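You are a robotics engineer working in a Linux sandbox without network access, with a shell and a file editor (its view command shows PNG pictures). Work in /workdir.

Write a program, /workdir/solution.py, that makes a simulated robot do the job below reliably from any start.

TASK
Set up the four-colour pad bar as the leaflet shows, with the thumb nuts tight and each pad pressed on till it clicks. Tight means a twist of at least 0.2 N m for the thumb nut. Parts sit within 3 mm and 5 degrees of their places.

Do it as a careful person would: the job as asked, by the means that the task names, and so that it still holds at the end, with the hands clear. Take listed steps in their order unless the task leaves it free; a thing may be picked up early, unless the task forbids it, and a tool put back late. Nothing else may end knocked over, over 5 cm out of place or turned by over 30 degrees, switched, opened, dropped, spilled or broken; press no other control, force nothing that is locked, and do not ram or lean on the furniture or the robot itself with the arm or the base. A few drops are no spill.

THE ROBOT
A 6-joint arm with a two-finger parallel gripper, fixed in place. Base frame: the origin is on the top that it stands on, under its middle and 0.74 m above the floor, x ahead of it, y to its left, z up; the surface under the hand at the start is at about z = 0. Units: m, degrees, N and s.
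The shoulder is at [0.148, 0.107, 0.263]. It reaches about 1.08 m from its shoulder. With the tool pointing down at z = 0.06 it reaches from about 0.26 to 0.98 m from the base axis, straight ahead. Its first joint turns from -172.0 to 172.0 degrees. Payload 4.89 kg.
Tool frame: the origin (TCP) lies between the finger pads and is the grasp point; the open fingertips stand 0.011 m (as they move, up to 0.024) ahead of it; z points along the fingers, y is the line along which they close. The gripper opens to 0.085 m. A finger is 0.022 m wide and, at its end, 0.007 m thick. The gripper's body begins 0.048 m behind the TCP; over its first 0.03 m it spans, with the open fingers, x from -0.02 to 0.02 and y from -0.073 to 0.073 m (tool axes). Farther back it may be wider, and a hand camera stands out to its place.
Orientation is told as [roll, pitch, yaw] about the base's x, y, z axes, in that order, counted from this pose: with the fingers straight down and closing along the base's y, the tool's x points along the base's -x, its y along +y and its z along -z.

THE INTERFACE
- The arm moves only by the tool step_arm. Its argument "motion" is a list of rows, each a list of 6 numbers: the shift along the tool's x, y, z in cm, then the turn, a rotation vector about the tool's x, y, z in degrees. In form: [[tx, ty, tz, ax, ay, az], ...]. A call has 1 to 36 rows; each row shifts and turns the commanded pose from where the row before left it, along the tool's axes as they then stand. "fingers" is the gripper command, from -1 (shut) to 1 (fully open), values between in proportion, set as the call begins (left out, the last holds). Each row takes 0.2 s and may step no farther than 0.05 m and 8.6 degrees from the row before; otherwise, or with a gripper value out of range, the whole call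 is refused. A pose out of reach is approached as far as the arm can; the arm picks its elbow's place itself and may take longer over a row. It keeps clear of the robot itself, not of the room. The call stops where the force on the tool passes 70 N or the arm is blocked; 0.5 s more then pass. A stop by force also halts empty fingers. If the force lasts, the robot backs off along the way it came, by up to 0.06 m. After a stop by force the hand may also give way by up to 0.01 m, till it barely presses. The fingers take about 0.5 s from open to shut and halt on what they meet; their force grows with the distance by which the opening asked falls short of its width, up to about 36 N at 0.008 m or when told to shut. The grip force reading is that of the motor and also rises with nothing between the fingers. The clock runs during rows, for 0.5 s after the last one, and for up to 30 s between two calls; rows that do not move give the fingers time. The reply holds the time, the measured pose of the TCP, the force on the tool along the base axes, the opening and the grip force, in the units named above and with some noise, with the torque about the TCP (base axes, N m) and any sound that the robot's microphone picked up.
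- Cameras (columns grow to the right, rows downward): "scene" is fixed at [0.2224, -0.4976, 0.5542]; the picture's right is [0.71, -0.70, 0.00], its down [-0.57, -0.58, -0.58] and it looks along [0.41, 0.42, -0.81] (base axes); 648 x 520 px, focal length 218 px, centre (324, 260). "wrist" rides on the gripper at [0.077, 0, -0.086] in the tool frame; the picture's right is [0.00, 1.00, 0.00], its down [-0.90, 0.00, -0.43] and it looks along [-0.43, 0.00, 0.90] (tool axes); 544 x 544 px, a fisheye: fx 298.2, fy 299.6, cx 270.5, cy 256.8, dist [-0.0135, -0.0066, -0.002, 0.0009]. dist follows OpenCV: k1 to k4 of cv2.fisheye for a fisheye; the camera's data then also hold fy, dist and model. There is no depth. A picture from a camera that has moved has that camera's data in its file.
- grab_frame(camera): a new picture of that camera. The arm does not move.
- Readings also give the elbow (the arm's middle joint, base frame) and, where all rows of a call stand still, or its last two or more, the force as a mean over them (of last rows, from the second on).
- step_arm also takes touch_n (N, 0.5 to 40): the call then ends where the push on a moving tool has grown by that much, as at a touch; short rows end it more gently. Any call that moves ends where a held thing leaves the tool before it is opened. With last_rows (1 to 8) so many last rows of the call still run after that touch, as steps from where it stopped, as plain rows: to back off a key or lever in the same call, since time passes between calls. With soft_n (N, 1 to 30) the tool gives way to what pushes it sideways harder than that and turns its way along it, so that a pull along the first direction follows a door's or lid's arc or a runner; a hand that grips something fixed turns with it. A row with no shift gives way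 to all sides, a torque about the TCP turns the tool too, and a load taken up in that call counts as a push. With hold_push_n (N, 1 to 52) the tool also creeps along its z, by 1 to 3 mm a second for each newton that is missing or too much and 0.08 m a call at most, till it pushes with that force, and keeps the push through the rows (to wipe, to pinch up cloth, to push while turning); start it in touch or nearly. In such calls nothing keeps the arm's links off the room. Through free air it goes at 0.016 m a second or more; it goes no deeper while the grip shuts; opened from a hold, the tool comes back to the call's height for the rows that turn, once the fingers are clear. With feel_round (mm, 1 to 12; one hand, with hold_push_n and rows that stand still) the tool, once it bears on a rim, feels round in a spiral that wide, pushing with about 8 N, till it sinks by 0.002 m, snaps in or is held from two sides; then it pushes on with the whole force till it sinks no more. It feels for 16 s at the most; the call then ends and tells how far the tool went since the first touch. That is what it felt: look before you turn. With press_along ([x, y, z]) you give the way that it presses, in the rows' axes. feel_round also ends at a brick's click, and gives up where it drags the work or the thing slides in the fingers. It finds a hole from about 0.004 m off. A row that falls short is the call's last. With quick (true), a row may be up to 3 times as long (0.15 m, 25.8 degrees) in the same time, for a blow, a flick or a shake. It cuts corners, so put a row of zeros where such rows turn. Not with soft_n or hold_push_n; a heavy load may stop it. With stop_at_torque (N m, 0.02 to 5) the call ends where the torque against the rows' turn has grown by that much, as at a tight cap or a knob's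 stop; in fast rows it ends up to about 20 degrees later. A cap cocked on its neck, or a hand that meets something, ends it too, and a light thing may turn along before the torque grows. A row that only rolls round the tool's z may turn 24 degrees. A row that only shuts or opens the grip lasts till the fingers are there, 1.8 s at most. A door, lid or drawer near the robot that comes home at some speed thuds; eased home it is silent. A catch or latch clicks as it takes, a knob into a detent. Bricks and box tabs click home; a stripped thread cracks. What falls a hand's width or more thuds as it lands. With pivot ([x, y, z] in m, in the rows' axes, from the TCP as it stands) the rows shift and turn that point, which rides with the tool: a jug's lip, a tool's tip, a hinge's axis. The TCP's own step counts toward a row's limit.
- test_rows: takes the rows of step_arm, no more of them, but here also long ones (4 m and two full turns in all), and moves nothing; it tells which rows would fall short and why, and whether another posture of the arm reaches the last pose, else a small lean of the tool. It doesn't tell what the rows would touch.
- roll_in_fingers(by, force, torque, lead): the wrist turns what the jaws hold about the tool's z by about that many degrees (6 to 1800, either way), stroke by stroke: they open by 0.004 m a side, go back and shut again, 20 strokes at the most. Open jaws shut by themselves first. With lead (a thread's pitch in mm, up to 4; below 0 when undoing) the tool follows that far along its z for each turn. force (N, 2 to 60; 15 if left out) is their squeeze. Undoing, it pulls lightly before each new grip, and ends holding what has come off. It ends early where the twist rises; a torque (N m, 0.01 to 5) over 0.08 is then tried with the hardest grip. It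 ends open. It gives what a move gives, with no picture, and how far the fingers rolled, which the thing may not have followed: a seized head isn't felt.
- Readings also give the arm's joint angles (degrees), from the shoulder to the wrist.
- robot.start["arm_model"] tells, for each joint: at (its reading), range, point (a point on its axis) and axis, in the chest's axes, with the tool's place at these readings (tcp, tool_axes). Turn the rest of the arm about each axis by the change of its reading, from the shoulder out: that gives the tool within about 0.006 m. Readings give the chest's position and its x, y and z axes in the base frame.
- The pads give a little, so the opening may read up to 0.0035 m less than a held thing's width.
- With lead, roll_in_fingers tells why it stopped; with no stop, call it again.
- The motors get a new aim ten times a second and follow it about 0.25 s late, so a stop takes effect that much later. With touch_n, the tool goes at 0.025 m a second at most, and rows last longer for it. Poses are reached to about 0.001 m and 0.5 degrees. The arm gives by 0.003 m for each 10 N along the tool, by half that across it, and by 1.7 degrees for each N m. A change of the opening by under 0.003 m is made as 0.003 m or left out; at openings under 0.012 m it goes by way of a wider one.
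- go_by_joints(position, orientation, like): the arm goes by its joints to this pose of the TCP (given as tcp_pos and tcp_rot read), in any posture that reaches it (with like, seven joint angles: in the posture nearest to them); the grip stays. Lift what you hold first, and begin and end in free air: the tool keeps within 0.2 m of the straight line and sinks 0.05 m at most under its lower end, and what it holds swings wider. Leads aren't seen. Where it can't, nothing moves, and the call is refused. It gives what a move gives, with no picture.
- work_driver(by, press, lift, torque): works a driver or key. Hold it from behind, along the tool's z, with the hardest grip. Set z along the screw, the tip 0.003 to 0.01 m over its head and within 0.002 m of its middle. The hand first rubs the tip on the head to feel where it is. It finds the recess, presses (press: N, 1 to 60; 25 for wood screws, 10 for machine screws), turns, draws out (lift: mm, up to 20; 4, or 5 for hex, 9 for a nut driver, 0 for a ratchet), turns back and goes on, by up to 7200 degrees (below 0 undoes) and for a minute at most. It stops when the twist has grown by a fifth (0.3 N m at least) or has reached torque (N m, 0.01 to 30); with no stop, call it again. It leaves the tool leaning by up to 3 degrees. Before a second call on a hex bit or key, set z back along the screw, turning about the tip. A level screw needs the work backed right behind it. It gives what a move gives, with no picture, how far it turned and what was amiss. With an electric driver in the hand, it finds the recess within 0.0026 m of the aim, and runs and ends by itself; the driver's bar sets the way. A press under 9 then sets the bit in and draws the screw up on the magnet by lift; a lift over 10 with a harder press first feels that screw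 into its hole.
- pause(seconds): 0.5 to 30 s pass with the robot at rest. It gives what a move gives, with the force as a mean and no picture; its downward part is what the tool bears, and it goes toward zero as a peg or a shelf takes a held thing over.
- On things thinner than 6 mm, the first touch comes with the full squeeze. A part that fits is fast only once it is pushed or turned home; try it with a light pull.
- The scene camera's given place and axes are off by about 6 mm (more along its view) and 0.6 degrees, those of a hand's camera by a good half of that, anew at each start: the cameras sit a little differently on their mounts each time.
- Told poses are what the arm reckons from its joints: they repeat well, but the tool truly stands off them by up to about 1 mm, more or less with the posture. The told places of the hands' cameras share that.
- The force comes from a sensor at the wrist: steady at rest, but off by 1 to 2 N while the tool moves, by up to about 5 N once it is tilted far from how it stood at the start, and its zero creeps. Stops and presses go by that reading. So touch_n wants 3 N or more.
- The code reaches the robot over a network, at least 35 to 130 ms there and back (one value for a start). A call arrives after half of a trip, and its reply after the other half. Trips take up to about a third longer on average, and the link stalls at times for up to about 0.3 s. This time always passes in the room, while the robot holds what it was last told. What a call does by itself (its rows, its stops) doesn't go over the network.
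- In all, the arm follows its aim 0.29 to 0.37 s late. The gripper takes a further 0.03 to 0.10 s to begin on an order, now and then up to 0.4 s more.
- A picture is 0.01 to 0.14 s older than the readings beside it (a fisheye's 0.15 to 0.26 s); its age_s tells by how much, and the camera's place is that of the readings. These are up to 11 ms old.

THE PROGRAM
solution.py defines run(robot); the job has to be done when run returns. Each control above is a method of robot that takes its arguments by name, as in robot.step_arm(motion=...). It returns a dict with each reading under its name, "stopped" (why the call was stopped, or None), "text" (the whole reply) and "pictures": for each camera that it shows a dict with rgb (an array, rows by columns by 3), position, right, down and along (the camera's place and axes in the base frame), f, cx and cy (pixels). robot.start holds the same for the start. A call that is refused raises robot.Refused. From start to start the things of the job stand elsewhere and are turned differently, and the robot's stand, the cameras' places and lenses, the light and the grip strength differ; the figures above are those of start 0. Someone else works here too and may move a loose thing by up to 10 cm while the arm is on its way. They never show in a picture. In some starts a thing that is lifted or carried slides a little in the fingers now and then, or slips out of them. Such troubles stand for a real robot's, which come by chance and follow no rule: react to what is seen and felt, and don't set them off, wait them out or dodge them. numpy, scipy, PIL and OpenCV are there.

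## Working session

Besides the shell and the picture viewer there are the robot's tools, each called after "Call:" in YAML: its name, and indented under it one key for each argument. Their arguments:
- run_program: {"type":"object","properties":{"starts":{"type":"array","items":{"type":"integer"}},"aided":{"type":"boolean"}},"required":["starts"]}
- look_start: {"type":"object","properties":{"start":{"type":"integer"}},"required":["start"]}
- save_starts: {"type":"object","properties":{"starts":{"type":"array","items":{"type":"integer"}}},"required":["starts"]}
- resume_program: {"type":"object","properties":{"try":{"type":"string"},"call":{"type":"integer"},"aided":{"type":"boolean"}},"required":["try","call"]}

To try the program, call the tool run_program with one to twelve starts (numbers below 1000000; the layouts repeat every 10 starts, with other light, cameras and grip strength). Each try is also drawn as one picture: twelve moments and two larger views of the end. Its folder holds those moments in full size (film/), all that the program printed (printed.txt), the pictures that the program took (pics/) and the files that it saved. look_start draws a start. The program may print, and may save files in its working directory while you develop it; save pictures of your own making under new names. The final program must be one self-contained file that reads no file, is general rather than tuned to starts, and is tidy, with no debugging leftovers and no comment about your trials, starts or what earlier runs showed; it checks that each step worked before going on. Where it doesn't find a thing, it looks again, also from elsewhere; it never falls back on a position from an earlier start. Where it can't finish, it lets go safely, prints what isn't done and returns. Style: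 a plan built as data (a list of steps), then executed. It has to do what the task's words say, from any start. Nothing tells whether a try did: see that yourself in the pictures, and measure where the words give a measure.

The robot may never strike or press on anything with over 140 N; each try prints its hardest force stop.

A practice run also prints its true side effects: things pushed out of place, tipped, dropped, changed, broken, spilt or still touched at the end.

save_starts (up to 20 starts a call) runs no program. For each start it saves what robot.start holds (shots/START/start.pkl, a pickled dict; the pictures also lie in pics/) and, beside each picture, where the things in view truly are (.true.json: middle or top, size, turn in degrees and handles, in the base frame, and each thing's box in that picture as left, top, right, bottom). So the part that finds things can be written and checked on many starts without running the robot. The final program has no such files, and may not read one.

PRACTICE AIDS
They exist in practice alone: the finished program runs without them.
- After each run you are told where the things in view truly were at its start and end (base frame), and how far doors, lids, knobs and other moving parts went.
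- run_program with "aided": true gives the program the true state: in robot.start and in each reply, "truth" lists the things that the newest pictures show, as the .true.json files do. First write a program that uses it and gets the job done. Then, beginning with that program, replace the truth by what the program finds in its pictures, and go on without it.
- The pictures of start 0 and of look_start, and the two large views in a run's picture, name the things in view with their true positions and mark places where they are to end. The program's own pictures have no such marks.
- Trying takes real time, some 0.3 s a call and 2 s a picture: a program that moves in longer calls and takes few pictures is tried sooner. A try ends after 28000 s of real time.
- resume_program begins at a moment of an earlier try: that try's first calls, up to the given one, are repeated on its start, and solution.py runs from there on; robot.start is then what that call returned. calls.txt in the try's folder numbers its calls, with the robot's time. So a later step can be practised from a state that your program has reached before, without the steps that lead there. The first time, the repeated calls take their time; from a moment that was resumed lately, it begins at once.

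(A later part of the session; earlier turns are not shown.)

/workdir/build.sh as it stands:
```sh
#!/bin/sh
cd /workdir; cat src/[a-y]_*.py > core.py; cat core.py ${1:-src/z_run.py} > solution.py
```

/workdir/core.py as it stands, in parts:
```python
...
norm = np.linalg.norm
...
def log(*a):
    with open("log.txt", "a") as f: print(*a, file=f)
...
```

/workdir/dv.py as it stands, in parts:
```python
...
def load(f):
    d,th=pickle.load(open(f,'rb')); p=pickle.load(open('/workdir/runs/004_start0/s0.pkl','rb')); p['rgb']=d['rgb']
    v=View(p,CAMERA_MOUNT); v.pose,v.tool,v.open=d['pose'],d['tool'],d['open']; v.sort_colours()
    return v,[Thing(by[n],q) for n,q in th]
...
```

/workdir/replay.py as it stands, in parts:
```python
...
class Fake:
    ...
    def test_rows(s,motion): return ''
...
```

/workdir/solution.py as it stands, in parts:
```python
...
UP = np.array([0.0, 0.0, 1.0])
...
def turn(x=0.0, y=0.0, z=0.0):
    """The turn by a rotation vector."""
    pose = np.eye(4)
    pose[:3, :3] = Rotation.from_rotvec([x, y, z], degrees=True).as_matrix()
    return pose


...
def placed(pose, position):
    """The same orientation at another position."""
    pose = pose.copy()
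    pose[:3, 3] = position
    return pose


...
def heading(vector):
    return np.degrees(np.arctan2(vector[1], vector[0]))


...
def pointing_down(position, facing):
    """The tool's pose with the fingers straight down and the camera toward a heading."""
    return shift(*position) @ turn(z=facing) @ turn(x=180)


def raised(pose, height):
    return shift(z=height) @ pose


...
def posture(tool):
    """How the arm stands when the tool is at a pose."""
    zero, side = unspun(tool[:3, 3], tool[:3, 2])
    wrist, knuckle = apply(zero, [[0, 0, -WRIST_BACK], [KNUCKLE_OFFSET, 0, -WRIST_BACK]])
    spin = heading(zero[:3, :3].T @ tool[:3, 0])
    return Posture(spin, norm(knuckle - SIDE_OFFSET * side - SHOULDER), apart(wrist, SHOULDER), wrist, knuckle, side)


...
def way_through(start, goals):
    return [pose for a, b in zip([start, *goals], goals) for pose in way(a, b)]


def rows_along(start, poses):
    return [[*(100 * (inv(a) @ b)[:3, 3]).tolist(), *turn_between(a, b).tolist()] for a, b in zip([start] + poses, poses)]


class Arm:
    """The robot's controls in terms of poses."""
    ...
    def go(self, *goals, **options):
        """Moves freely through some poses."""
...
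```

View /workdir/v/a.png

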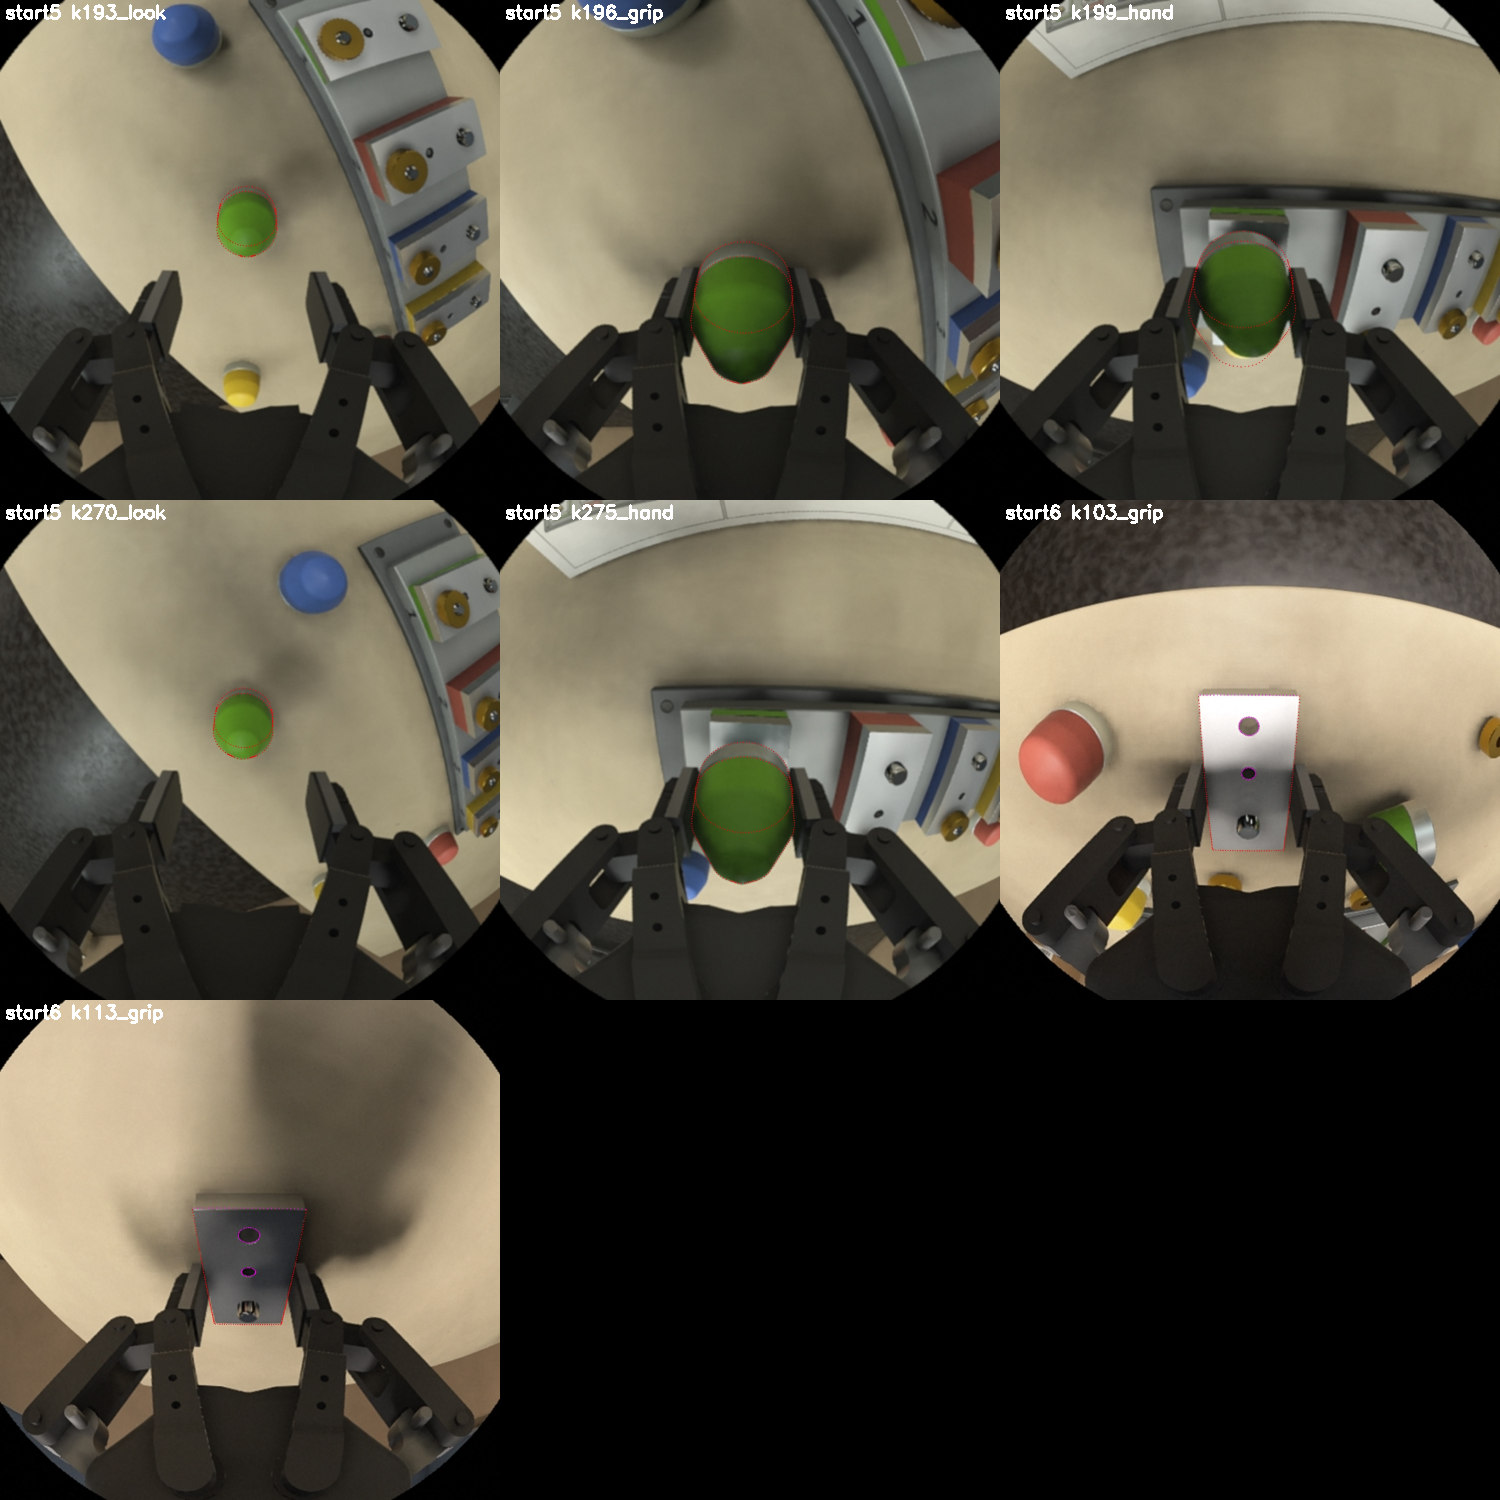

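```bash
cd /workdir && python - <<'EOF'
import re,glob,numpy as np
np.set_printoptions(precision=2,suppress=True)
for f in sorted(glob.glob('runs/015_start*/log.txt')):
    L=open(f).read().split('\n'); step=''
    for i,l in enumerate(L):
        if '. ==' in l: step=l[7:]
        if 'in hand' in l:
            v=np.array(re.findall(r'-?\d+\.\d*',l),float)
            lefts=[]
            for m in L[i+1:]:
                if '. ==' in m: break
                if '. left' in m: lefts.append(round(float(m.split()[2]),1))
            if np.linalg.norm(v[:3])>0.9 or np.linalg.norm(v[3:6])>1 or len(lefts)>3: print(f[9:15],step[:24].ljust(24),v[:3],v[3:6],v[6:8],lefts)
EOF
grep -c "left the tool" runs/015_start*/log.txt
```

```text
start0 yellow spacer yellow 218 [0.12 0.01 2.09] [-0.   -0.33 -0.  ] [1.   0.97] [0.2]
start0 holder green 250.0       [-1.31 -0.04  3.85] [-0.01  4.87 -0.  ] [0.73 1.  ] [-0.8]
start0 holder red 276.2         [-0.65 -0.1   1.  ] [-0.    0.69 -0.  ] [0.8  0.99] [8.9, -0.8]
start0 holder blue 312.4        [-0.67 -0.02  0.76] [-0.    0.47  0.  ] [0.78 0.95] [24.7, 23.8, -0.7]
start0 holder yellow 360.6      [-0.85  0.01  1.26] [-0.    0.77 -0.  ] [0.8  0.99] [-0.5]
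start0 nut green 585.6          [ 0.02 -0.02 -0.13] [-0.5  -0.15 -0.  ] [0.92 0.95] [12.3, 12.3, 12.1, 12.0, 15.2, 12.0, 11.9, 11.9, 14.8, 14.9, 14.8, 14.9, 11.7, 11.4]
start0 nut green 640.2          [-0.03 -0.01 -0.02] [-0.27 -0.01  0.  ] [0.95 0.96] [12.7, 12.7, 12.6, 12.4, 12.4, 15.5, 14.1, 14.2, 13.9, 14.9, 14.4, 14.4, 15.3, 15.3]
start0 nut green 703.6          [-0.01  0.01 -0.1 ] [-0.39  0.02 -0.  ] [0.95 0.97] [12.4, 12.2, 12.0, 12.0, 11.8, 11.7, 11.7, 11.7, 14.9, 14.6, 14.7, 13.4, 14.7, 14.5]
start0 nut green 767.5          [-0.01  0.03 -0.08] [-0.27 -0.02 -0.  ] [0.96 0.95] [12.5, 12.6, 12.4, 12.2, 15.3, 12.1, 12.1, 11.9, 15.0, 14.2, 14.4, 13.6, 14.4, 14.1]
start5 red spacer red 115.1     [-0.    0.02  2.67] [-0.   -0.18 -0.  ] [0.98 1.  ] [-0.2]
start5 green pad green 1143.4   [ 4.15 -0.27  0.3 ] [-1.41  7.01  0.02] [0.45 0.88] [19.8, 22.7, 22.0, 22.4, 21.7, 22.4, 22.1, 22.4, 21.3, 22.9, 19.7, 22.6, 22.7, 22.2]
start5 green pad green 1301.5   [ 0.01  0.04 -0.06] [-0.03  0.14  0.  ] [0.94 0.95] [8.3, 8.2, 8.2, 8.1, 5.2, 7.5, 5.8, 7.8, 8.1, 8.2, 1.4]
start6 blue spacer blue 152.3   [ 0.   -0.01  0.02] [ 0.    0.01 -0.  ] [1. 1.] [36.7, 36.2, 36.6, 14.7, -0.2]
start6 red pad red 1193.5       [-0.04  0.02 -0.02] [-0.34 -0.33 -0.  ] [0.96 0.9 ] [7.0, 7.4, 6.0, 7.7, 1.5]
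start7 yellow spacer yellow 195 [-0.08 -0.01 -1.27] [-0.    1.38  0.  ] [0.96 1.  ] [41.6, 42.0, 25.6, 1.9, 2.0, 1.1]
start7 blue pad blue 1206.9     [-0.23  0.01 -0.05] [-0.45 -0.16 -0.  ] [0.96 0.89] [8.1, 8.0, 7.7, 8.2, 7.9, 7.9, 7.9, 7.8, 1.5]
start8 holder green 270.2       [-1.12 -0.14  1.51] [-0.    1.09  0.  ] [0.79 0.98] [23.4, 23.1, 23.0, -0.1]
start8 holder red 306.8         [-1.52 -0.15  1.91] [-0.    1.32 -0.  ] [0.79 0.9 ] [22.8, 22.6, 22.7, 22.2, 21.5, 20.5, 20.3, 20.1, 20.2, 3.5, 4.2, 3.9, 4.5, 7.8]
start8 holder blue 403.8        [-0.53  0.03  0.8 ] [ 0.    0.48 -0.  ] [0.82 0.99] [0.2]
start8 holder yellow 437.4      [-0.04  0.07  3.8 ] [ 0.   -0.63  0.  ] [0.83 0.99] [8.0, -0.1]
start8 green pad green 1251.3   [ 0.06 -0.02 -0.04] [-0.04  0.    0.  ] [0.93 0.93] [6.3, 5.5, 6.5, 1.7]
start8 yellow pad yellow 1390.8 [ 0.08 -0.05 -0.18] [-0.06 -0.03 -0.  ] [0.96 0.99] [8.4, 8.2, 8.3, 7.1, 8.2, 6.9, 7.1, 8.2, 8.0, 1.4]
start9 holder blue 308.0        [-1.17 -0.    1.71] [-0.    1.07 -0.  ] [0.79 0.99] [-1.0]
start9 holder yellow 341.8      [-0.86  0.05  0.86] [-0.   -0.75  0.  ] [0.92 0.99] [25.1, 18.8, 8.4, -1.3]
runs/015_start0/log.txt:2
runs/015_start2/log.txt:0
runs/015_start3/log.txt:2
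runs/015_start5/log.txt:2
runs/015_start6/log.txt:0
runs/015_start7/log.txt:0
runs/015_start8/log.txt:8
runs/015_start9/log.txt:4
```

```bash
cd /workdir && grep -h -B3 -A3 "^    t.*left the tool" runs/015_start*/log.txt | cut -c1-170 | grep -v SETBACK; cat runs/015_start8/calls.txt | head -5; ls runs/015_start8/pics | head
```

```text
  . == red spacer red 117.3
  . look red spacer [ 0.16  0.37 -0.  ] 0.996 0.998
  . gripped [-0.36  0.12 -0.01] 0.972 0.993 0.042
    t133 [0.2183, -0.3319, 0.1351] F [-0.3 -0.2 -0.8] T [0.03, -0.04, -0.02] gap 0.0301 0.1 {} heard: thud stopped in row 8: the held thing left the tool; the commanded p
  . agree [ 85.58 169.95  -0.25] [ -0.     0.51 100.58]
  . == red spacer red 133.2
--
  . RELOCATE blue spacer [ 0.14 -0.42  0.01] False tilt 180.0 0.306
  . look blue spacer [ 1.03  0.22 -0.  ] 0.976 0.999
  . gripped [-0.43  0.17  0.05] 0.95 0.988 0.042
    t3564 [0.1395, -0.4202, 0.0449] F [-1.96 -0.3  -0.38] T [0.17, -0.3, -0.06] gap 0.03 0.1 {} stopped in row 3: the held thing left the tool; the commanded pose is now 
  . == red spacer red 3563.6
  . RELOCATE yellow spacer [ 0.13 -0.57  0.01] False tilt 180.0 0.387
--
    t360 [0.2747, 0.6405, 0.0261] F [-1.3 -0.3  1.4] T [0.02, -0.21, 0.03] gap 0.042 40.5 {'touch_n': 4} TOUCH
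  . look holder [ 0.04 -0.52 -0.  ] 0.966 0.989
  . gripped [-0.31  0.21 -0.1 ] 0.932 0.943 0.042
    t375 [0.2705, 0.638, 0.1315] F [-0.4  0.3  0.3] T [-0.06, -0.07, -0.02] gap 0.03 0.0 {} stopped in row 5: the held thing left the tool; the commanded pose is now the 
  . agree [176.36  82.94  -0.32] [ -0.1    0.06 118.37]
  . == holder yellow 375.0
--
  . == blue spacer blue 141.8
  . look blue spacer [-0.22 -0.07 -0.  ] 0.996 0.987
  . gripped [0.17 0.06 0.72] 0.992 0.999 0.042
    t156 [0.4751, -0.5004, 0.1331] F [0.2 0.8 0.1] T [-0.1, 0.01, 0.0] gap 0.0304 0.0 {} stopped in row 5: the held thing left the tool; the commanded pose is now the mea
  . agree [ 86.29 131.21   0.45] [  0.04  -0.11 -77.6 ]
  . == blue spacer blue 155.6
--
  . agree [-0.05 -1.86  4.88] [ 0.18  0.02 -0.03]
  . look yellow spacer [ 0.95 -2.58 -0.  ] 0.984 0.998
  . gripped [0.42 0.08 0.42] 0.869 0.675 0.042
    t228 [0.5897, -0.6337, 0.1318] F [-0.5 -0.1  0. ] T [0.05, -0.08, 0.01] gap 0.0304 0.0 {} heard: thud stopped in row 7: the held thing left the tool; the commanded po
  . agree [ 72.99 388.33   1.45] [   0.15    0.19 -175.3 ]
  . == yellow spacer yellow 228.3
--
  . == nut green 485.4
  . look nut [-0.42 -0.37 -0.  ] 0.933 1.0
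  . gripped [-1.26 -0.1   0.39] 0.885 0.91 0.025
    t498 [0.2734, -0.5201, 0.1255] F [-0.7  0.5  0.2] T [-0.07, -0.11, 0.01] gap 0.0144 0.1 {} stopped in row 6: the held thing left the tool; the commanded pose is now t
  . agree [-103.59 -161.96   -0.44] [ -0.05  -0.34 -10.59]
  . == nut green 497.8
--
  . == nut red 681.8
  . look nut [-0.25  0.02 -0.  ] 0.933 1.0
  . gripped [-0.49 -0.18 -0.61] 0.978 1.0 0.026
    t696 [0.2199, -0.3537, 0.1061] F [-0.7  1.1  0.8] T [-0.14, -0.11, 0.0] gap 0.0144 0.2 {} stopped in row 6: the held thing left the tool; the commanded pose is now th
  . agree [ -23.02 -235.44   -1.67] [  0.37   0.12 -39.99]
  . == nut red 695.9
--
  . == green spacer green 88.8
  . look green spacer [ 0.15  0.44 -0.  ] 0.941 1.0
  . gripped [ 0.81  0.2  -0.14] 0.996 1.0 0.042
    t106 [0.3448, -0.151, 0.0924] F [ 0.1 -0.2  0.1] T [0.04, 0.05, 0.0] gap 0.03 0.0 {} stopped in row 5: the held thing left the tool; the commanded pose is now the mea
  . agree [-30.38 126.41  -0.29] [ -0.07  -0.3  -23.93]
  . == green spacer green 106.3
--
  . == holder red 262.8
  . look holder [-0.13 -0.43 -0.  ] 1.0 0.988
  . gripped [-0.28  0.24 -0.19] 0.984 0.897 0.042
    t278 [0.6133, -0.5779, 0.0435] F [-0.22 -0.05 -0.16] T [0.08, 0.03, -0.02] gap 0.0304 0.0 {} stopped in row 3: the held thing left the tool; the commanded pose is now
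  . == holder red 278.3
  . look holder [-0.29  0.15 -0.  ] 1.0 0.989
1 0.7 s test_rows
2 4.4 s step_arm
3 4.5 s grab_frame
4 5.0 s test_rows
5 9.6 s step_arm
000_scene.json
000_scene.png
000_wrist.json
000_wrist.png
003_wrist.json
003_wrist.png
007_wrist.json
007_wrist.png
011_wrist.json
011_wrist.png
```

```bash
cd /workdir && cat shots/3/pics/000_scene.json | head -40 | tr -d '\n ' ; python - <<'EOF'
import cv2,pickle
a=cv2.imread('/workdir/shots/3/pics/000_scene.png'); 
import glob
fs=sorted(glob.glob('/workdir/runs/015_start3/film/*')); print(fs)
b=cv2.imread(fs[-1]); print(b.shape)
s=pickle.load(open('/workdir/shots/3/start.pkl','rb')); print(s['arm_model']); print(s['text'])
EOF
awk '{print $NF}' runs/015_start3/calls.txt | sort | uniq -c; sed -n 60,75p runs/015_start3/calls.txt
```

```text
{"position":[0.2196,-0.649,0.7133],"right":[0.9308,0.3654,0.0],"down":[0.3589,-0.9142,-0.1881],"along":[-0.0687,0.1751,-0.9821],"f":264.9,"cx":324.0,"cy":260.0,"age_s":0.028}['/workdir/runs/015_start3/film/00_0s.png', '/workdir/runs/015_start3/film/01_117s.png', '/workdir/runs/015_start3/film/02_271s.png', '/workdir/runs/015_start3/film/03_628s.png', '/workdir/runs/015_start3/film/04_948s.png', '/workdir/runs/015_start3/film/05_1431s.png', '/workdir/runs/015_start3/film/06_1947s.png', '/workdir/runs/015_start3/film/07_2517s.png', '/workdir/runs/015_start3/film/08_3090s.png', '/workdir/runs/015_start3/film/09_3795s.png', '/workdir/runs/015_start3/film/10_4660s.png', '/workdir/runs/015_start3/film/11_5539s.png']
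(400, 640, 3)
{'at': [-107.16, 8.57, 0.0, 92.71, 101.29, 89.99, -107.16], 'range': [[-170.0, 170.0], [-95.0, 112.0], [0.0, 0.0], [2.0, 164.0], [-66.0, 273.0], [-170.0, 170.0], [-175.0, 175.0]], 'point': [[0.06, 0.0, 0.0], [0.1919, -0.0407, 0.0], [0.1919, -0.0407, 0.0], [0.048, -0.0626, 0.4203], [-0.0654, -0.4299, 0.3436], [0.0559, -0.4674, 0.3436], [0.0264, -0.5629, 0.2437]], 'axis': [[0.0, 0.0, 1.0], [0.9555, -0.2951, 0.0], [0.0, 0.0, 0.0], [0.9555, -0.2951, 0.0], [-0.9555, 0.2951, 0.0], [0.2951, 0.9555, -0.0002], [0.0001, -0.0002, -1.0]], 'slides': [False, False, False, False, False, False, False], 'tcp': [0.0264, -0.563, 0.1016], 'tool_axes': [[-1.0, 0.0, -0.0001], [0.0, 1.0, -0.0002], [0.0001, -0.0002, -1.0]]}
t: 0.0
tcp_pos: [0.0263, -0.563, 0.3646]
tcp_rot: [0.0, 0.0, 0.0]
wrist_force: [0.0, 0.0, 0.0]
torque: [0.0, 0.0, 0.0]
finger_gap: 0.0852
grasp_force: 0.1
joint angles: [-107.2, 8.6, 0.0, 92.7, 101.3, 90.0, -107.2]
elbow: [0.048, -0.063, 0.6831]
chest position: [-0.0001, 0.0001, 0.263]
chest axes: [[1.0, 0.0, 0.0], [0.0, 1.0, 0.0], [0.0, 0.0, 1.0]]
     69 grab_frame
    231 step_arm
  18465 test_rows
60 98.1 s test_rows
61 98.3 s test_rows
62 104.5 s step_arm
63 104.6 s grab_frame
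64 106.1 s step_arm
65 108.4 s step_arm
66 110.0 s step_arm
67 110.1 s grab_frame
68 111.6 s step_arm
69 111.8 s test_rows
70 115.5 s step_arm
71 115.7 s grab_frame
72 117.1 s step_arm
73 120.8 s step_arm
74 122.3 s step_arm
75 124.1 s step_arm
```

View /workdir/runs/015_start3/film.png

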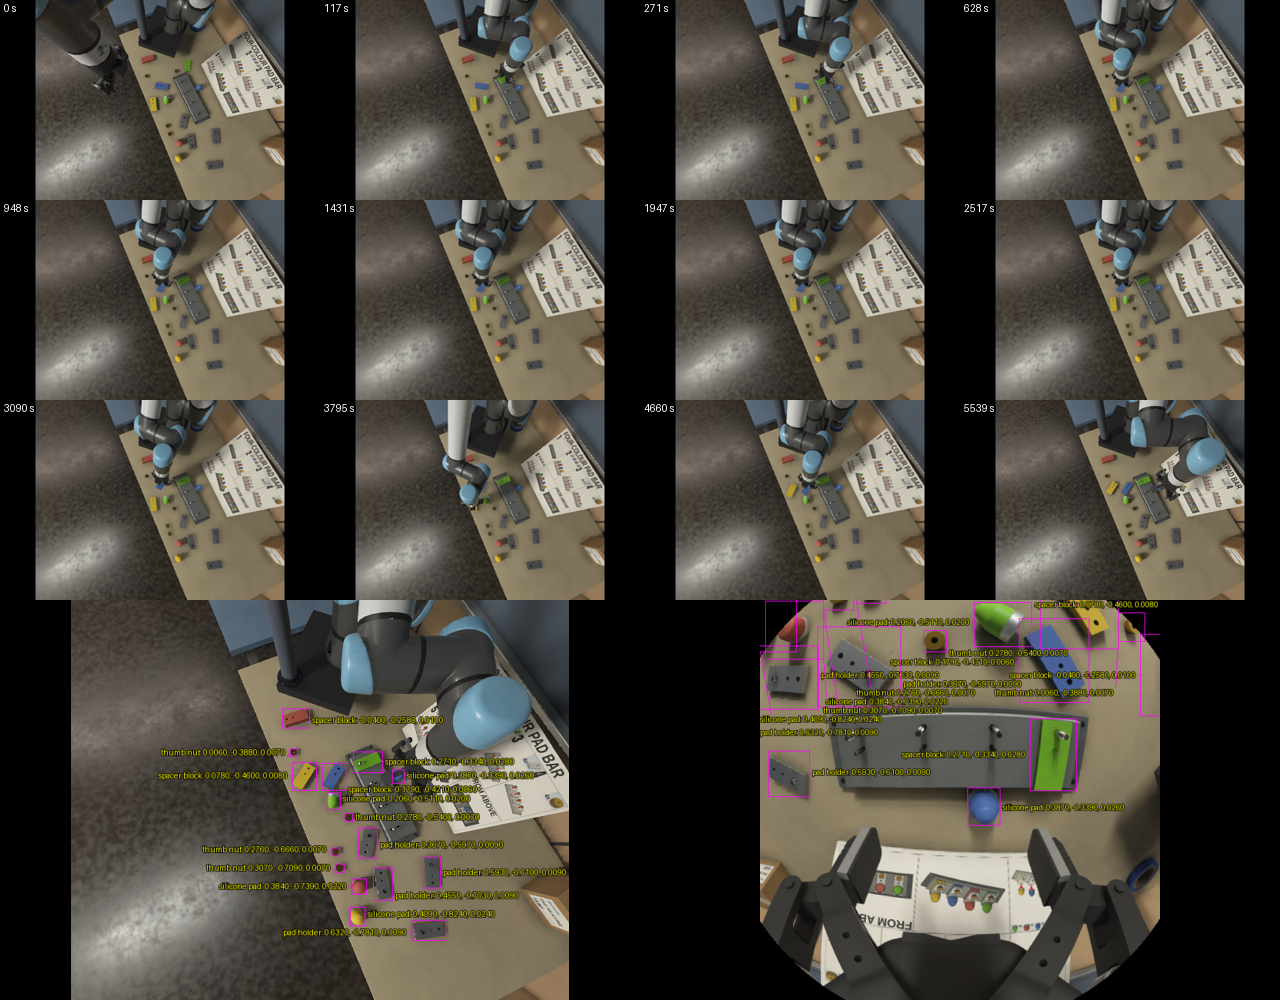

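```bash
cd /workdir && cp solution.py sol_015.py && cat > x1.py <<'EOF'


def run(robot):
    arm = Arm(robot)
    stage = pointing_down([0.25, -0.42, 0.15], 180)
    arm.go(raised(arm.pose, 0.06), stage)
    def ask(*goals):
        poses = way_through(arm.pose, goals)
        some = poses[::-(len(poses) // 36 + 1)][::-1]
        return robot.test_rows(motion=rows_along(arm.pose, some))
    for name, top in (("spacer", np.array([-0.04, -0.258, 0.02])), ("nut", np.array([0.006, -0.388, 0.0]))):
        for bearing, tilt in [(0, 0)] + list(product((0, -30, -60, -90, -120), (25, 45, 60))):
            for spin in (0, 90, 180, -90):
                # the wrist leans toward the bearing
                tool = turn(z=bearing) @ turn(y=tilt) @ turn(z=spin) @ turn(x=180)
                tool = placed(tool, top + 0.026 * UP)
                st = posture(tool)
                text = ask(raised(tool, 0.05), tool)
                log(name, bearing, tilt, spin, "spin", round(st.spin), "r", round(st.radius, 3), "j1", round(heading(st.side) - 90), "|", text.replace("\n", " ")[:400])
EOF
./build.sh x1.py
```

```text
(no output)
```

Call:
resume_program:
  try: "015_start3"
  call: 75

```text
start 3: the program crashed; ended at 130 s after 2 calls; force stops 0; side effects: none; picture: runs/016_start3/film.png
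truly, at the start (base frame, m): spacer block middle [0.259, -0.196, 0.004], turned 14.0 degrees; pad holder middle [0.455, -0.703, 0.009], turned -151.0 degrees; spacer block middle [-0.04, -0.258, 0.01], turned -50.0 degrees; pad holder middle [0.632, -0.781, 0.009], turned 119.0 degrees; spacer block middle [0.136, -0.421, 0.006], turned -79.0 degrees; pad holder middle [0.593, -0.61, 0.009], turned 21.0 degrees; spacer block middle [0.132, -0.566, 0.008], turned -151.0 degrees; pad holder middle [0.367, -0.597, 0.009], turned 6.0 degrees; thumb nut middle [0.196, -0.271, 0.007], turned -72.0 degrees; silicone pad middle [0.206, -0.511, 0.02], turned -76.0 degrees; thumb nut middle [0.276, -0.666, 0.007], turned -6.0 degrees; silicone pad middle [0.384, -0.739, 0.022], turned 150.0 degrees; thumb nut middle [0.307, -0.709, 0.007], turned -4.0 degrees; silicone pad middle [0.387, -0.339, 0.026], turned -167.0 degrees; thumb nut middle [0.006, -0.388, 0.007], turned 117.0 degrees; silicone pad middle [0.409, -0.824, 0.024], turned 26.0 degrees
truly, at the end (base frame, m): spacer block middle [0.271, -0.334, 0.028], turned -45.0 degrees; pad holder middle [0.455, -0.703, 0.009], turned -151.0 degrees; spacer block middle [-0.04, -0.258, 0.01], turned -50.0 degrees; pad holder middle [0.632, -0.781, 0.009], turned 119.0 degrees; spacer block middle [0.136, -0.421, 0.006], turned -79.0 degrees; pad holder middle [0.593, -0.61, 0.009], turned 21.0 degrees; spacer block middle [0.132, -0.566, 0.008], turned -151.0 degrees; pad holder middle [0.367, -0.597, 0.009], turned 6.0 degrees; thumb nut middle [0.196, -0.271, 0.007], turned -72.0 degrees; silicone pad middle [0.206, -0.511, 0.02], turned -76.0 degrees; thumb nut middle [0.276, -0.666, 0.007], turned -6.0 degrees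; silicone pad middle [0.384, -0.739, 0.022], turned 150.0 degrees; thumb nut middle [0.307, -0.709, 0.007], turned -4.0 degrees; silicone pad middle [0.387, -0.339, 0.026], turned -167.0 degrees; thumb nut middle [0.006, -0.388, 0.007], turned 117.0 degrees; silicone pad middle [0.409, -0.824, 0.024], turned 26.0 degrees
Traceback (most recent call last):
  File "solution.py", line 1452, in run
    log(name, bearing, tilt, spin, "spin", round(st.spin), "r", round(st.radius, 3), "j1", round(heading(st.side) - 90), "|", text.replace("\n", " ")[:400])
                                                                                                                              ^^^^^^^^^^^^
AttributeError: 'dict' object has no attribute 'replace'
```

```bash
cd /workdir && sed -i 's/return robot.test_rows(motion=rows_along(arm.pose, some))/return robot.test_rows(motion=rows_along(arm.pose, some))["text"]/' x1.py && ./build.sh x1.py
```

```text
(no output)
```

Call:
resume_program:
  try: "015_start3"
  call: 75

```text
start 3: the program ran to its end; ended at 148 s after 129 calls; force stops 0; side effects: none; picture: runs/017_start3/film.png
truly, at the start (base frame, m): spacer block middle [0.259, -0.196, 0.004], turned 14.0 degrees; pad holder middle [0.455, -0.703, 0.009], turned -151.0 degrees; spacer block middle [-0.04, -0.258, 0.01], turned -50.0 degrees; pad holder middle [0.632, -0.781, 0.009], turned 119.0 degrees; spacer block middle [0.136, -0.421, 0.006], turned -79.0 degrees; pad holder middle [0.593, -0.61, 0.009], turned 21.0 degrees; spacer block middle [0.132, -0.566, 0.008], turned -151.0 degrees; pad holder middle [0.367, -0.597, 0.009], turned 6.0 degrees; thumb nut middle [0.196, -0.271, 0.007], turned -72.0 degrees; silicone pad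 middle [0.206, -0.511, 0.02], turned -76.0 degrees; thumb nut middle [0.276, -0.666, 0.007], turned -6.0 degrees; silicone pad middle [0.384, -0.739, 0.022], turned 150.0 degrees; thumb nut middle [0.307, -0.709, 0.007], turned -4.0 degrees; silicone pad middle [0.387, -0.339, 0.026], turned -167.0 degrees; thumb nut middle [0.006, -0.388, 0.007], turned 117.0 degrees; silicone pad middle [0.409, -0.824, 0.024], turned 26.0 degrees
truly, at the end (base frame, m): spacer block middle [0.271, -0.334, 0.028], turned -45.0 degrees; pad holder middle [0.455, -0.703, 0.009], turned -151.0 degrees; spacer block middle [-0.04, -0.258, 0.01], turned -50.0 degrees; pad holder middle [0.632, -0.781, 0.009], turned 119.0 degrees; spacer block middle [0.136, -0.421, 0.006], turned -79.0 degrees; pad holder middle [0.593, -0.61, 0.009], turned 21.0 degrees; spacer block middle [0.132, -0.566, 0.008], turned -151.0 degrees; pad holder middle [0.367, -0.597, 0.009], turned 6.0 degrees; thumb nut middle [0.196, -0.271, 0.007], turned -72.0 degrees; silicone pad middle [0.206, -0.511, 0.02], turned -76.0 degrees; thumb nut middle [0.276, -0.666, 0.007], turned -6.0 degrees; silicone pad middle [0.384, -0.739, 0.022], turned 150.0 degrees; thumb nut middle [0.307, -0.709, 0.007], turned -4.0 degrees; silicone pad middle [0.387, -0.339, 0.026], turned -167.0 degrees; thumb nut middle [0.006, -0.388, 0.007], turned 117.0 degrees; silicone pad middle [0.409, -0.824, 0.024], turned 26.0 degrees
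```

```bash
cd /workdir && sed -n 1,3p runs/017_start3/log.txt; cat runs/017_start3/log.txt | sed 's/would fall short://; s/would meet the robot.s body/BODY/g' | cut -c1-150
```

```text
spacer 0 0 0 spin 40 r 0.277 j1 -140 | would fall short: row 14, 15, 16, 17, 18, 19, 20, 21, 22, 23, 24, 25, 26, 27, 28, 29, 30 (row 14: the arm would meet the robot's body; short by 0.005 m and 3.0 degrees; no clear posture reaches the last pose from here)
spacer 0 0 90 spin -50 r 0.277 j1 -140 | would fall short: row 7, 8, 9, 10, 11, 12, 13, 14, 15, 16, 17 (row 7: the arm would meet the robot's body; short by 0.008 m and 2.0 degrees; no clear posture reaches the last pose from here)
spacer 0 0 180 spin -140 r 0.277 j1 -140 | would fall short: row 6, 7, 8, 9, 10, 11, 12, 13, 14 (row 6: the arm would meet the robot's body; short by 0.004 m and 0.0 degrees; no clear posture reaches the last pose from here)
spacer 0 0 0 spin 40 r 0.277 j1 -140 |  row 14, 15, 16, 17, 18, 19, 20, 21, 22, 23, 24, 25, 26, 27, 28, 29, 30 (row 14: the arm BODY; short by 0.005 m
spacer 0 0 90 spin -50 r 0.277 j1 -140 |  row 7, 8, 9, 10, 11, 12, 13, 14, 15, 16, 17 (row 7: the arm BODY; short by 0.008 m and 2.0 degrees; no clear
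spacer 0 0 180 spin -140 r 0.277 j1 -140 |  row 6, 7, 8, 9, 10, 11, 12, 13, 14 (row 6: the arm BODY; short by 0.004 m and 0.0 degrees; no clear postur
spacer 0 0 -90 spin 130 r 0.277 j1 -140 |  row 11, 12, 13, 14, 15, 16, 17, 18, 19, 20, 21, 22 (row 11: the arm BODY; short by 0.003 m and 3.0 degrees;
spacer 0 25 0 spin 57 r 0.258 j1 -121 |  row 24, 25, 26, 27, 28, 29, 30 (row 24: the arm BODY; short by 0.005 m and 3.0 degrees; no clear posture reac
spacer 0 25 90 spin -33 r 0.258 j1 -121 |  row 13, 14, 15, 16, 17, 18 (row 13: the arm BODY; short by 0.006 m and 2.0 degrees; no clear posture reache
spacer 0 25 180 spin -123 r 0.258 j1 -121 |  row 10, 11, 12, 13, 14 (row 10: the arm BODY; short by 0.015 m and 1.0 degrees; no clear posture reaches 
spacer 0 25 -90 spin 147 r 0.258 j1 -121 |  row 19, 20, 21, 22 (row 19: the arm BODY; short by 0.013 m and 12.0 degrees; no clear posture reaches the 
spacer 0 45 0 spin 70 r 0.268 j1 -105 |  row 26, 27, 28, 29, 30, 31 (row 26: the arm BODY; short by 0.01 m and 7.0 degrees; no clear posture reaches t
spacer 0 45 90 spin -20 r 0.268 j1 -105 |  row 14, 15, 16, 17, 18, 19 (row 14: the arm BODY; short by 0.004 m and 2.0 degrees; no clear posture reache
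spacer 0 45 180 spin -110 r 0.268 j1 -105 |  row 10, 11, 12, 13, 14 (row 10: the arm BODY; short by 0.011 m and 2.0 degrees; no clear posture reaches 
spacer 0 45 -90 spin 160 r 0.268 j1 -105 |  row 19, 20, 21, 22 (row 19: the arm BODY; short by 0.009 m and 9.0 degrees; no clear posture reaches the l
spacer 0 60 0 spin 79 r 0.28 j1 -96 |  row 29, 30, 31, 32 (row 29: the arm BODY; short by 0.004 m and 3.0 degrees; no clear posture reaches the last p
spacer 0 60 90 spin -11 r 0.28 j1 -96 |  row 18, 19, 20 (row 18: the arm BODY; short by 0.012 m and 0.0 degrees; no clear posture reaches the last pos
spacer 0 60 180 spin -101 r 0.28 j1 -96 |  row 11, 12, 13, 14 (row 11: the arm BODY; short by 0.012 m and 3.0 degrees; no clear posture reaches the la
spacer 0 60 -90 spin 169 r 0.28 j1 -96 |  row 21, 22 (row 21: the arm BODY; short by 0.008 m and 2.0 degrees; no clear posture reaches the last pose f
spacer -30 25 0 spin 92 r 0.309 j1 -118 |  row 24, 25, 26, 27, 28, 29, 30, 31, 32 (row 24: the arm BODY; short by 0.004 m and 3.0 degrees; no clear po
spacer -30 25 90 spin 2 r 0.309 j1 -118 |  row 14, 15, 16, 17, 18, 19 (row 14: the arm BODY; short by 0.004 m and 2.0 degrees; no clear posture reache
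spacer -30 25 180 spin -88 r 0.309 j1 -118 |  row 9, 10, 11, 12, 13, 14 (row 9: the arm BODY; short by 0.024 m and 3.0 degrees; no clear posture reach
spacer -30 25 -90 spin -178 r 0.309 j1 -118 |  row 9, 10, 11, 12, 13, 14 (row 9: the arm BODY; short by 0.029 m and 5.0 degrees; no clear posture reac
spacer -30 45 0 spin 111 r 0.347 j1 -105 |  row 33, 34, 35 (row 33: the arm BODY; short by 0.006 m and 0.0 degrees; no clear posture reaches the last 
spacer -30 45 90 spin 21 r 0.347 j1 -105 |  row 23 (row 23: the arm BODY; short by 0.005 m and 0.0 degrees; no clear posture reaches the last pose fro
spacer -30 45 180 spin -69 r 0.347 j1 -105 |  row 12, 13, 14 (row 12: the arm BODY; short by 0.003 m and 0.0 degrees; no clear posture reaches the las
spacer -30 45 -90 spin -159 r 0.347 j1 -105 | every row is in reach
spacer -30 60 0 spin 128 r 0.372 j1 -98 |  row 18 (row 18: the arm BODY; short by 0.032 m and 0.0 degrees; no clear posture reaches the last pose from
spacer -30 60 90 spin 38 r 0.372 j1 -98 |  row 24 (row 24: the arm BODY; short by 0.005 m and 0.0 degrees; no clear posture reaches the last pose from
spacer -30 60 180 spin -52 r 0.372 j1 -98 |  row 13, 14 (row 13: the arm BODY; short by 0.018 m and 0.0 degrees; no clear posture reaches the last pos
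spacer -30 60 -90 spin -142 r 0.372 j1 -98 | every row is in reach
spacer -60 25 0 spin 122 r 0.35 j1 -121 |  row 13, 14, 15, 16, 17, 18, 19, 20 (row 13: the arm BODY; short by 0.014 m and 10.0 degrees; no clear postu
spacer -60 25 90 spin 32 r 0.35 j1 -121 |  row 16, 17, 18, 19, 20, 21, 22, 23 (row 16: the arm BODY; short by 0.015 m and 7.0 degrees; no clear postur
spacer -60 25 180 spin -58 r 0.35 j1 -121 |  row 8, 9, 10, 11 (row 8: the arm BODY; short by 0.031 m and 6.0 degrees; no clear posture reaches the las
spacer -60 25 -90 spin -148 r 0.35 j1 -121 |  row 8, 9, 10, 11 (row 8: the arm BODY; short by 0.029 m and 3.0 degrees; no clear posture reaches the la
spacer -60 45 0 spin 139 r 0.406 j1 -111 |  row 20 (row 20: the arm BODY; short by 0.036 m and 0.0 degrees; no clear posture reaches the last pose fro
spacer -60 45 90 spin 49 r 0.406 j1 -111 |  row 26, 27 (row 26: the arm BODY; short by 0.024 m and 0.0 degrees; no clear posture reaches the last pose
spacer -60 45 180 spin -41 r 0.406 j1 -111 |  row 14, 15 (row 14: the arm BODY; short by 0.024 m and 0.0 degrees; no clear posture reaches the last po
spacer -60 45 -90 spin -131 r 0.406 j1 -111 |  row 13, 14 (row 13: the arm BODY; short by 0.023 m and 0.0 degrees; no clear posture reaches the last p
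spacer -60 60 0 spin 152 r 0.44 j1 -107 | every row is in reach
spacer -60 60 90 spin 62 r 0.44 j1 -107 | every row is in reach
spacer -60 60 180 spin -28 r 0.44 j1 -107 | every row is in reach
spacer -60 60 -90 spin -118 r 0.44 j1 -107 | every row is in reach
spacer -90 25 0 spin 146 r 0.374 j1 -127 |  row 13, 14, 15, 16, 17, 18, 19, 20, 21, 22 (row 13: the arm BODY; short by 0.018 m and 15.0 degrees; no cl
spacer -90 25 90 spin 56 r 0.374 j1 -127 |  row 16, 17, 18, 19, 20, 21, 22, 23, 24 (row 16: the arm BODY; short by 0.007 m and 4.0 degrees; no clear p
spacer -90 25 180 spin -34 r 0.374 j1 -127 |  row 9, 10, 11, 12, 13, 14, 15 (row 9: the arm BODY; short by 0.012 m and 3.0 degrees; no clear posture r
spacer -90 25 -90 spin -124 r 0.374 j1 -127 |  row 7, 8, 9, 10, 11 (row 7: the arm BODY; short by 0.027 m and 2.0 degrees; no clear posture reaches th
spacer -90 45 0 spin 157 r 0.441 j1 -121 |  row 18, 19, 20, 21, 22 (row 18: the arm BODY; short by 0.018 m and 14.0 degrees; no clear posture reaches 
spacer -90 45 90 spin 67 r 0.441 j1 -121 |  row 24, 25, 26, 27, 28, 30, 31 (row 24: the arm BODY; short by 0.01 m and 5.0 degrees; no clear posture re
spacer -90 45 180 spin -23 r 0.441 j1 -121 |  row 14, 15, 16, 17, 18, 19 (row 14: the arm BODY; short by 0.019 m and 5.0 degrees; no clear posture rea
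spacer -90 45 -90 spin -113 r 0.441 j1 -121 |  row 9, 10, 11, 12, 13, 14 (row 9: the arm BODY; short by 0.007 m and 1.0 degrees; no clear posture reac
spacer -90 60 0 spin 165 r 0.478 j1 -118 |  row 16, 17, 18, 19, 20, 21, 22 (row 16: the arm BODY; short by 0.013 m and 10.0 degrees; no clear posture 
spacer -90 60 90 spin 75 r 0.478 j1 -118 |  row 22, 23, 24, 25, 26, 27, 28, 29 (row 22: the arm BODY; short by 0.003 m and 2.0 degrees; no clear postu
spacer -90 60 180 spin -15 r 0.478 j1 -118 |  row 14, 15, 16, 17, 18, 19, 20 (row 14: the arm BODY; short by 0.024 m and 7.0 degrees; no clear posture
spacer -90 60 -90 spin -105 r 0.478 j1 -118 |  row 8, 9, 10, 11, 12, 13, 14 (row 8: the arm BODY; short by 0.006 m and 1.0 degrees; no clear posture r
spacer -120 25 0 spin 167 r 0.378 j1 -134 |  row 12, 13, 14, 15, 16, 17, 18, 19, 20, 21, 22, 23, 24 (row 12: the arm BODY; short by 0.017 m and 16.0 d
spacer -120 25 90 spin 77 r 0.378 j1 -134 |  row 16, 17, 18, 19, 20, 21, 22, 23, 24, 25 (row 16: the arm BODY; short by 0.006 m and 4.0 degrees; no cl
spacer -120 25 180 spin -13 r 0.378 j1 -134 |  row 10, 11, 12, 13, 14, 15, 16, 17, 18, 19 (row 10: the arm BODY; short by 0.016 m and 6.0 degrees; no 
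spacer -120 25 -90 spin -103 r 0.378 j1 -134 |  row 6, 7, 8, 9, 10, 11 (row 6: the arm BODY; short by 0.015 m and 2.0 degrees; no clear posture reache
spacer -120 45 0 spin 171 r 0.447 j1 -132 |  row 13, 14, 15, 16, 17, 18, 19, 20, 21, 22, 23, 24 (row 13: the arm BODY; short by 0.007 m and 6.0 degree
spacer -120 45 90 spin 81 r 0.447 j1 -132 |  row 19, 20, 21, 22, 26, 27, 28, 29, 30, 31, 34, 35 (row 19: the arm BODY; short by 0.011 m and 7.0 degree
spacer -120 45 180 spin -9 r 0.447 j1 -132 |  row 12, 13, 14, 15, 17, 18, 19, 20, 23 (row 12: the arm BODY; short by 0.01 m and 4.0 degrees; no clear 
spacer -120 45 -90 spin -99 r 0.447 j1 -132 |  row 7, 8, 9, 10, 11 (row 7: the arm BODY; short by 0.034 m and 6.0 degrees; no clear posture reaches th
spacer -120 60 0 spin 174 r 0.485 j1 -131 |  row 15, 16, 17, 18, 19, 20, 21, 22, 23, 24 (row 15: the arm BODY; short by 0.015 m and 14.0 degrees; no c
spacer -120 60 90 spin 84 r 0.485 j1 -131 |  row 11, 12, 13, 14, 15, 16, 17, 18 (row 11: the arm BODY; short by 0.013 m and 8.0 degrees; no clear post
spacer -120 60 180 spin -6 r 0.485 j1 -131 |  row 14, 15, 16, 17, 18, 19, 20, 21, 22, 23, 24 (row 14: the arm BODY; short by 0.008 m and 3.0 degrees; 
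spacer -120 60 -90 spin -96 r 0.485 j1 -131 |  row 8, 9, 10, 11, 12, 13, 14, 15 (row 8: the arm BODY; short by 0.021 m and 4.0 degrees; no clear postu
nut 0 0 0 spin 62 r 0.392 j1 -118 |  row 20, 21, 22, 23, 24, 25, 26, 27 (row 20: the arm BODY; short by 0.006 m and 4.0 degrees; no clear posture reac
nut 0 0 90 spin -28 r 0.392 j1 -118 |  row 11, 12, 13, 14 (row 11: the arm BODY; short by 0.019 m and 7.0 degrees; no clear posture reaches the last p
nut 0 0 180 spin -118 r 0.392 j1 -118 |  row 7, 8, 9 (row 7: the arm BODY; short by 0.021 m and 0.0 degrees; no clear posture reaches the last pose fr
nut 0 0 -90 spin 152 r 0.392 j1 -118 |  row 16, 17, 18, 19, 20, 21, 22 (row 16: the arm BODY; short by 0.014 m and 15.0 degrees; no clear posture reac
nut 0 25 0 spin 76 r 0.391 j1 -103 | every row is in reach
nut 0 25 90 spin -14 r 0.391 j1 -103 | every row is in reach
nut 0 25 180 spin -104 r 0.391 j1 -103 | every row is in reach
nut 0 25 -90 spin 166 r 0.391 j1 -103 | every row is in reach
nut 0 45 0 spin 86 r 0.405 j1 -93 | every row is in reach
nut 0 45 90 spin -4 r 0.405 j1 -93 | every row is in reach
nut 0 45 180 spin -94 r 0.405 j1 -93 | every row is in reach
nut 0 45 -90 spin 176 r 0.405 j1 -93 | every row is in reach
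nut 0 60 0 spin 96 r 0.418 j1 -87 | every row is in reach
nut 0 60 90 spin 6 r 0.418 j1 -87 | every row is in reach
nut 0 60 180 spin -84 r 0.418 j1 -87 | every row is in reach
nut 0 60 -90 spin -174 r 0.418 j1 -87 | every row is in reach
nut -30 25 0 spin 108 r 0.44 j1 -103 | every row is in reach
nut -30 25 90 spin 18 r 0.44 j1 -103 | every row is in reach
nut -30 25 180 spin -72 r 0.44 j1 -103 | every row is in reach
nut -30 25 -90 spin -162 r 0.44 j1 -103 | every row is in reach
nut -30 45 0 spin 124 r 0.483 j1 -95 | every row is in reach
nut -30 45 90 spin 34 r 0.483 j1 -95 | every row is in reach
nut -30 45 180 spin -56 r 0.483 j1 -95 | every row is in reach
nut -30 45 -90 spin -146 r 0.483 j1 -95 | every row is in reach
nut -30 60 0 spin 138 r 0.509 j1 -91 | every row is in reach
nut -30 60 90 spin 48 r 0.509 j1 -91 | every row is in reach
nut -30 60 180 spin -42 r 0.509 j1 -91 | every row is in reach
nut -30 60 -90 spin -132 r 0.509 j1 -91 | every row is in reach
nut -60 25 0 spin 136 r 0.477 j1 -107 | every row is in reach
nut -60 25 90 spin 46 r 0.477 j1 -107 | every row is in reach
nut -60 25 180 spin -44 r 0.477 j1 -107 | every row is in reach
nut -60 25 -90 spin -134 r 0.477 j1 -107 | every row is in reach
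nut -60 45 0 spin 148 r 0.537 j1 -101 | every row is in reach
nut -60 45 90 spin 58 r 0.537 j1 -101 | every row is in reach
nut -60 45 180 spin -32 r 0.537 j1 -101 | every row is in reach
nut -60 45 -90 spin -122 r 0.537 j1 -101 | every row is in reach
nut -60 60 0 spin 158 r 0.572 j1 -98 | every row is in reach
nut -60 60 90 spin 68 r 0.572 j1 -98 | every row is in reach
nut -60 60 180 spin -22 r 0.572 j1 -98 | every row is in reach
nut -60 60 -90 spin -112 r 0.572 j1 -98 | every row is in reach
nut -90 25 0 spin 160 r 0.493 j1 -112 |  row 19, 20, 21, 22 (row 19: the arm BODY; short by 0.011 m and 11.0 degrees; another posture of the arm reach
nut -90 25 90 spin 70 r 0.493 j1 -112 |  row 25, 26, 27, 28, 29, 30 (row 25: the arm BODY; short by 0.01 m and 7.0 degrees; no clear posture reaches t
nut -90 25 180 spin -20 r 0.493 j1 -112 |  row 14, 15, 16, 17, 18 (row 14: the arm BODY; short by 0.019 m and 6.0 degrees; no clear posture reaches th
nut -90 25 -90 spin -110 r 0.493 j1 -112 |  row 8, 9, 10, 11, 12 (row 8: the arm BODY; short by 0.012 m and 1.0 degrees; no clear posture reaches the 
nut -90 45 0 spin 166 r 0.562 j1 -109 | every row is in reach
nut -90 45 90 spin 76 r 0.562 j1 -109 | every row is in reach
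nut -90 45 180 spin -14 r 0.562 j1 -109 | every row is in reach
nut -90 45 -90 spin -104 r 0.562 j1 -109 | every row is in reach
nut -90 60 0 spin 171 r 0.6 j1 -108 | every row is in reach
nut -90 60 90 spin 81 r 0.6 j1 -108 | every row is in reach
nut -90 60 180 spin -9 r 0.6 j1 -108 | every row is in reach
nut -90 60 -90 spin -99 r 0.6 j1 -108 | every row is in reach
nut -120 25 0 spin -179 r 0.488 j1 -118 |  row 9, 10, 11, 12, 13, 14 (row 9: the arm BODY; short by 0.02 m and 5.0 degrees; another posture of the arm
nut -120 25 90 spin 91 r 0.488 j1 -118 |  row 26, 27, 28, 29, 30, 31, 32, 33, 34, 35 (row 26: the arm BODY; short by 0.006 m and 5.0 degrees; no clear
nut -120 25 180 spin 1 r 0.488 j1 -118 |  row 16, 17, 18, 19, 20, 21, 22 (row 16: the arm BODY; short by 0.015 m and 7.0 degrees; no clear posture rea
nut -120 25 -90 spin -89 r 0.488 j1 -118 |  row 7, 8, 9, 10, 11, 12 (row 7: the arm BODY; short by 0.004 m and 1.0 degrees; no clear posture reaches t
nut -120 45 0 spin -179 r 0.554 j1 -119 |  row 8, 9, 10, 11, 12, 13, 14, 15 (row 8: the arm BODY; short by 0.017 m and 5.0 degrees; no clear posture r
nut -120 45 90 spin 91 r 0.554 j1 -119 |  row 22, 23, 24, 25, 26, 27, 28, 29, 30, 31 (row 22: the arm BODY; short by 0.005 m and 4.0 degrees; no clear
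nut -120 45 180 spin 1 r 0.554 j1 -119 |  row 14, 15, 16, 17, 18, 19, 20 (row 14: the arm BODY; short by 0.007 m and 3.0 degrees; no clear posture rea
nut -120 45 -90 spin -89 r 0.554 j1 -119 |  row 7, 8, 9, 10, 11, 12 (row 7: the arm BODY; short by 0.035 m and 7.0 degrees; no clear posture reaches t
nut -120 60 0 spin -179 r 0.591 j1 -119 |  row 9, 10, 11, 12, 13, 14, 15, 16, 17 (row 9: the arm BODY; short by 0.015 m and 5.0 degrees; another postu
nut -120 60 90 spin 91 r 0.591 j1 -119 |  row 11, 12, 13, 14, 15, 16, 17 (row 11: the arm BODY; short by 0.003 m and 3.0 degrees; another posture of t
nut -120 60 180 spin 1 r 0.591 j1 -119 |  row 15, 16, 17 (row 15: the arm BODY; short by 0.013 m and 7.0 degrees; another posture of the arm reaches t
nut -120 60 -90 spin -89 r 0.591 j1 -119 |  row 8, 9, 10, 11 (row 8: the arm BODY; short by 0.019 m and 5.0 degrees; another posture of the arm reache
```

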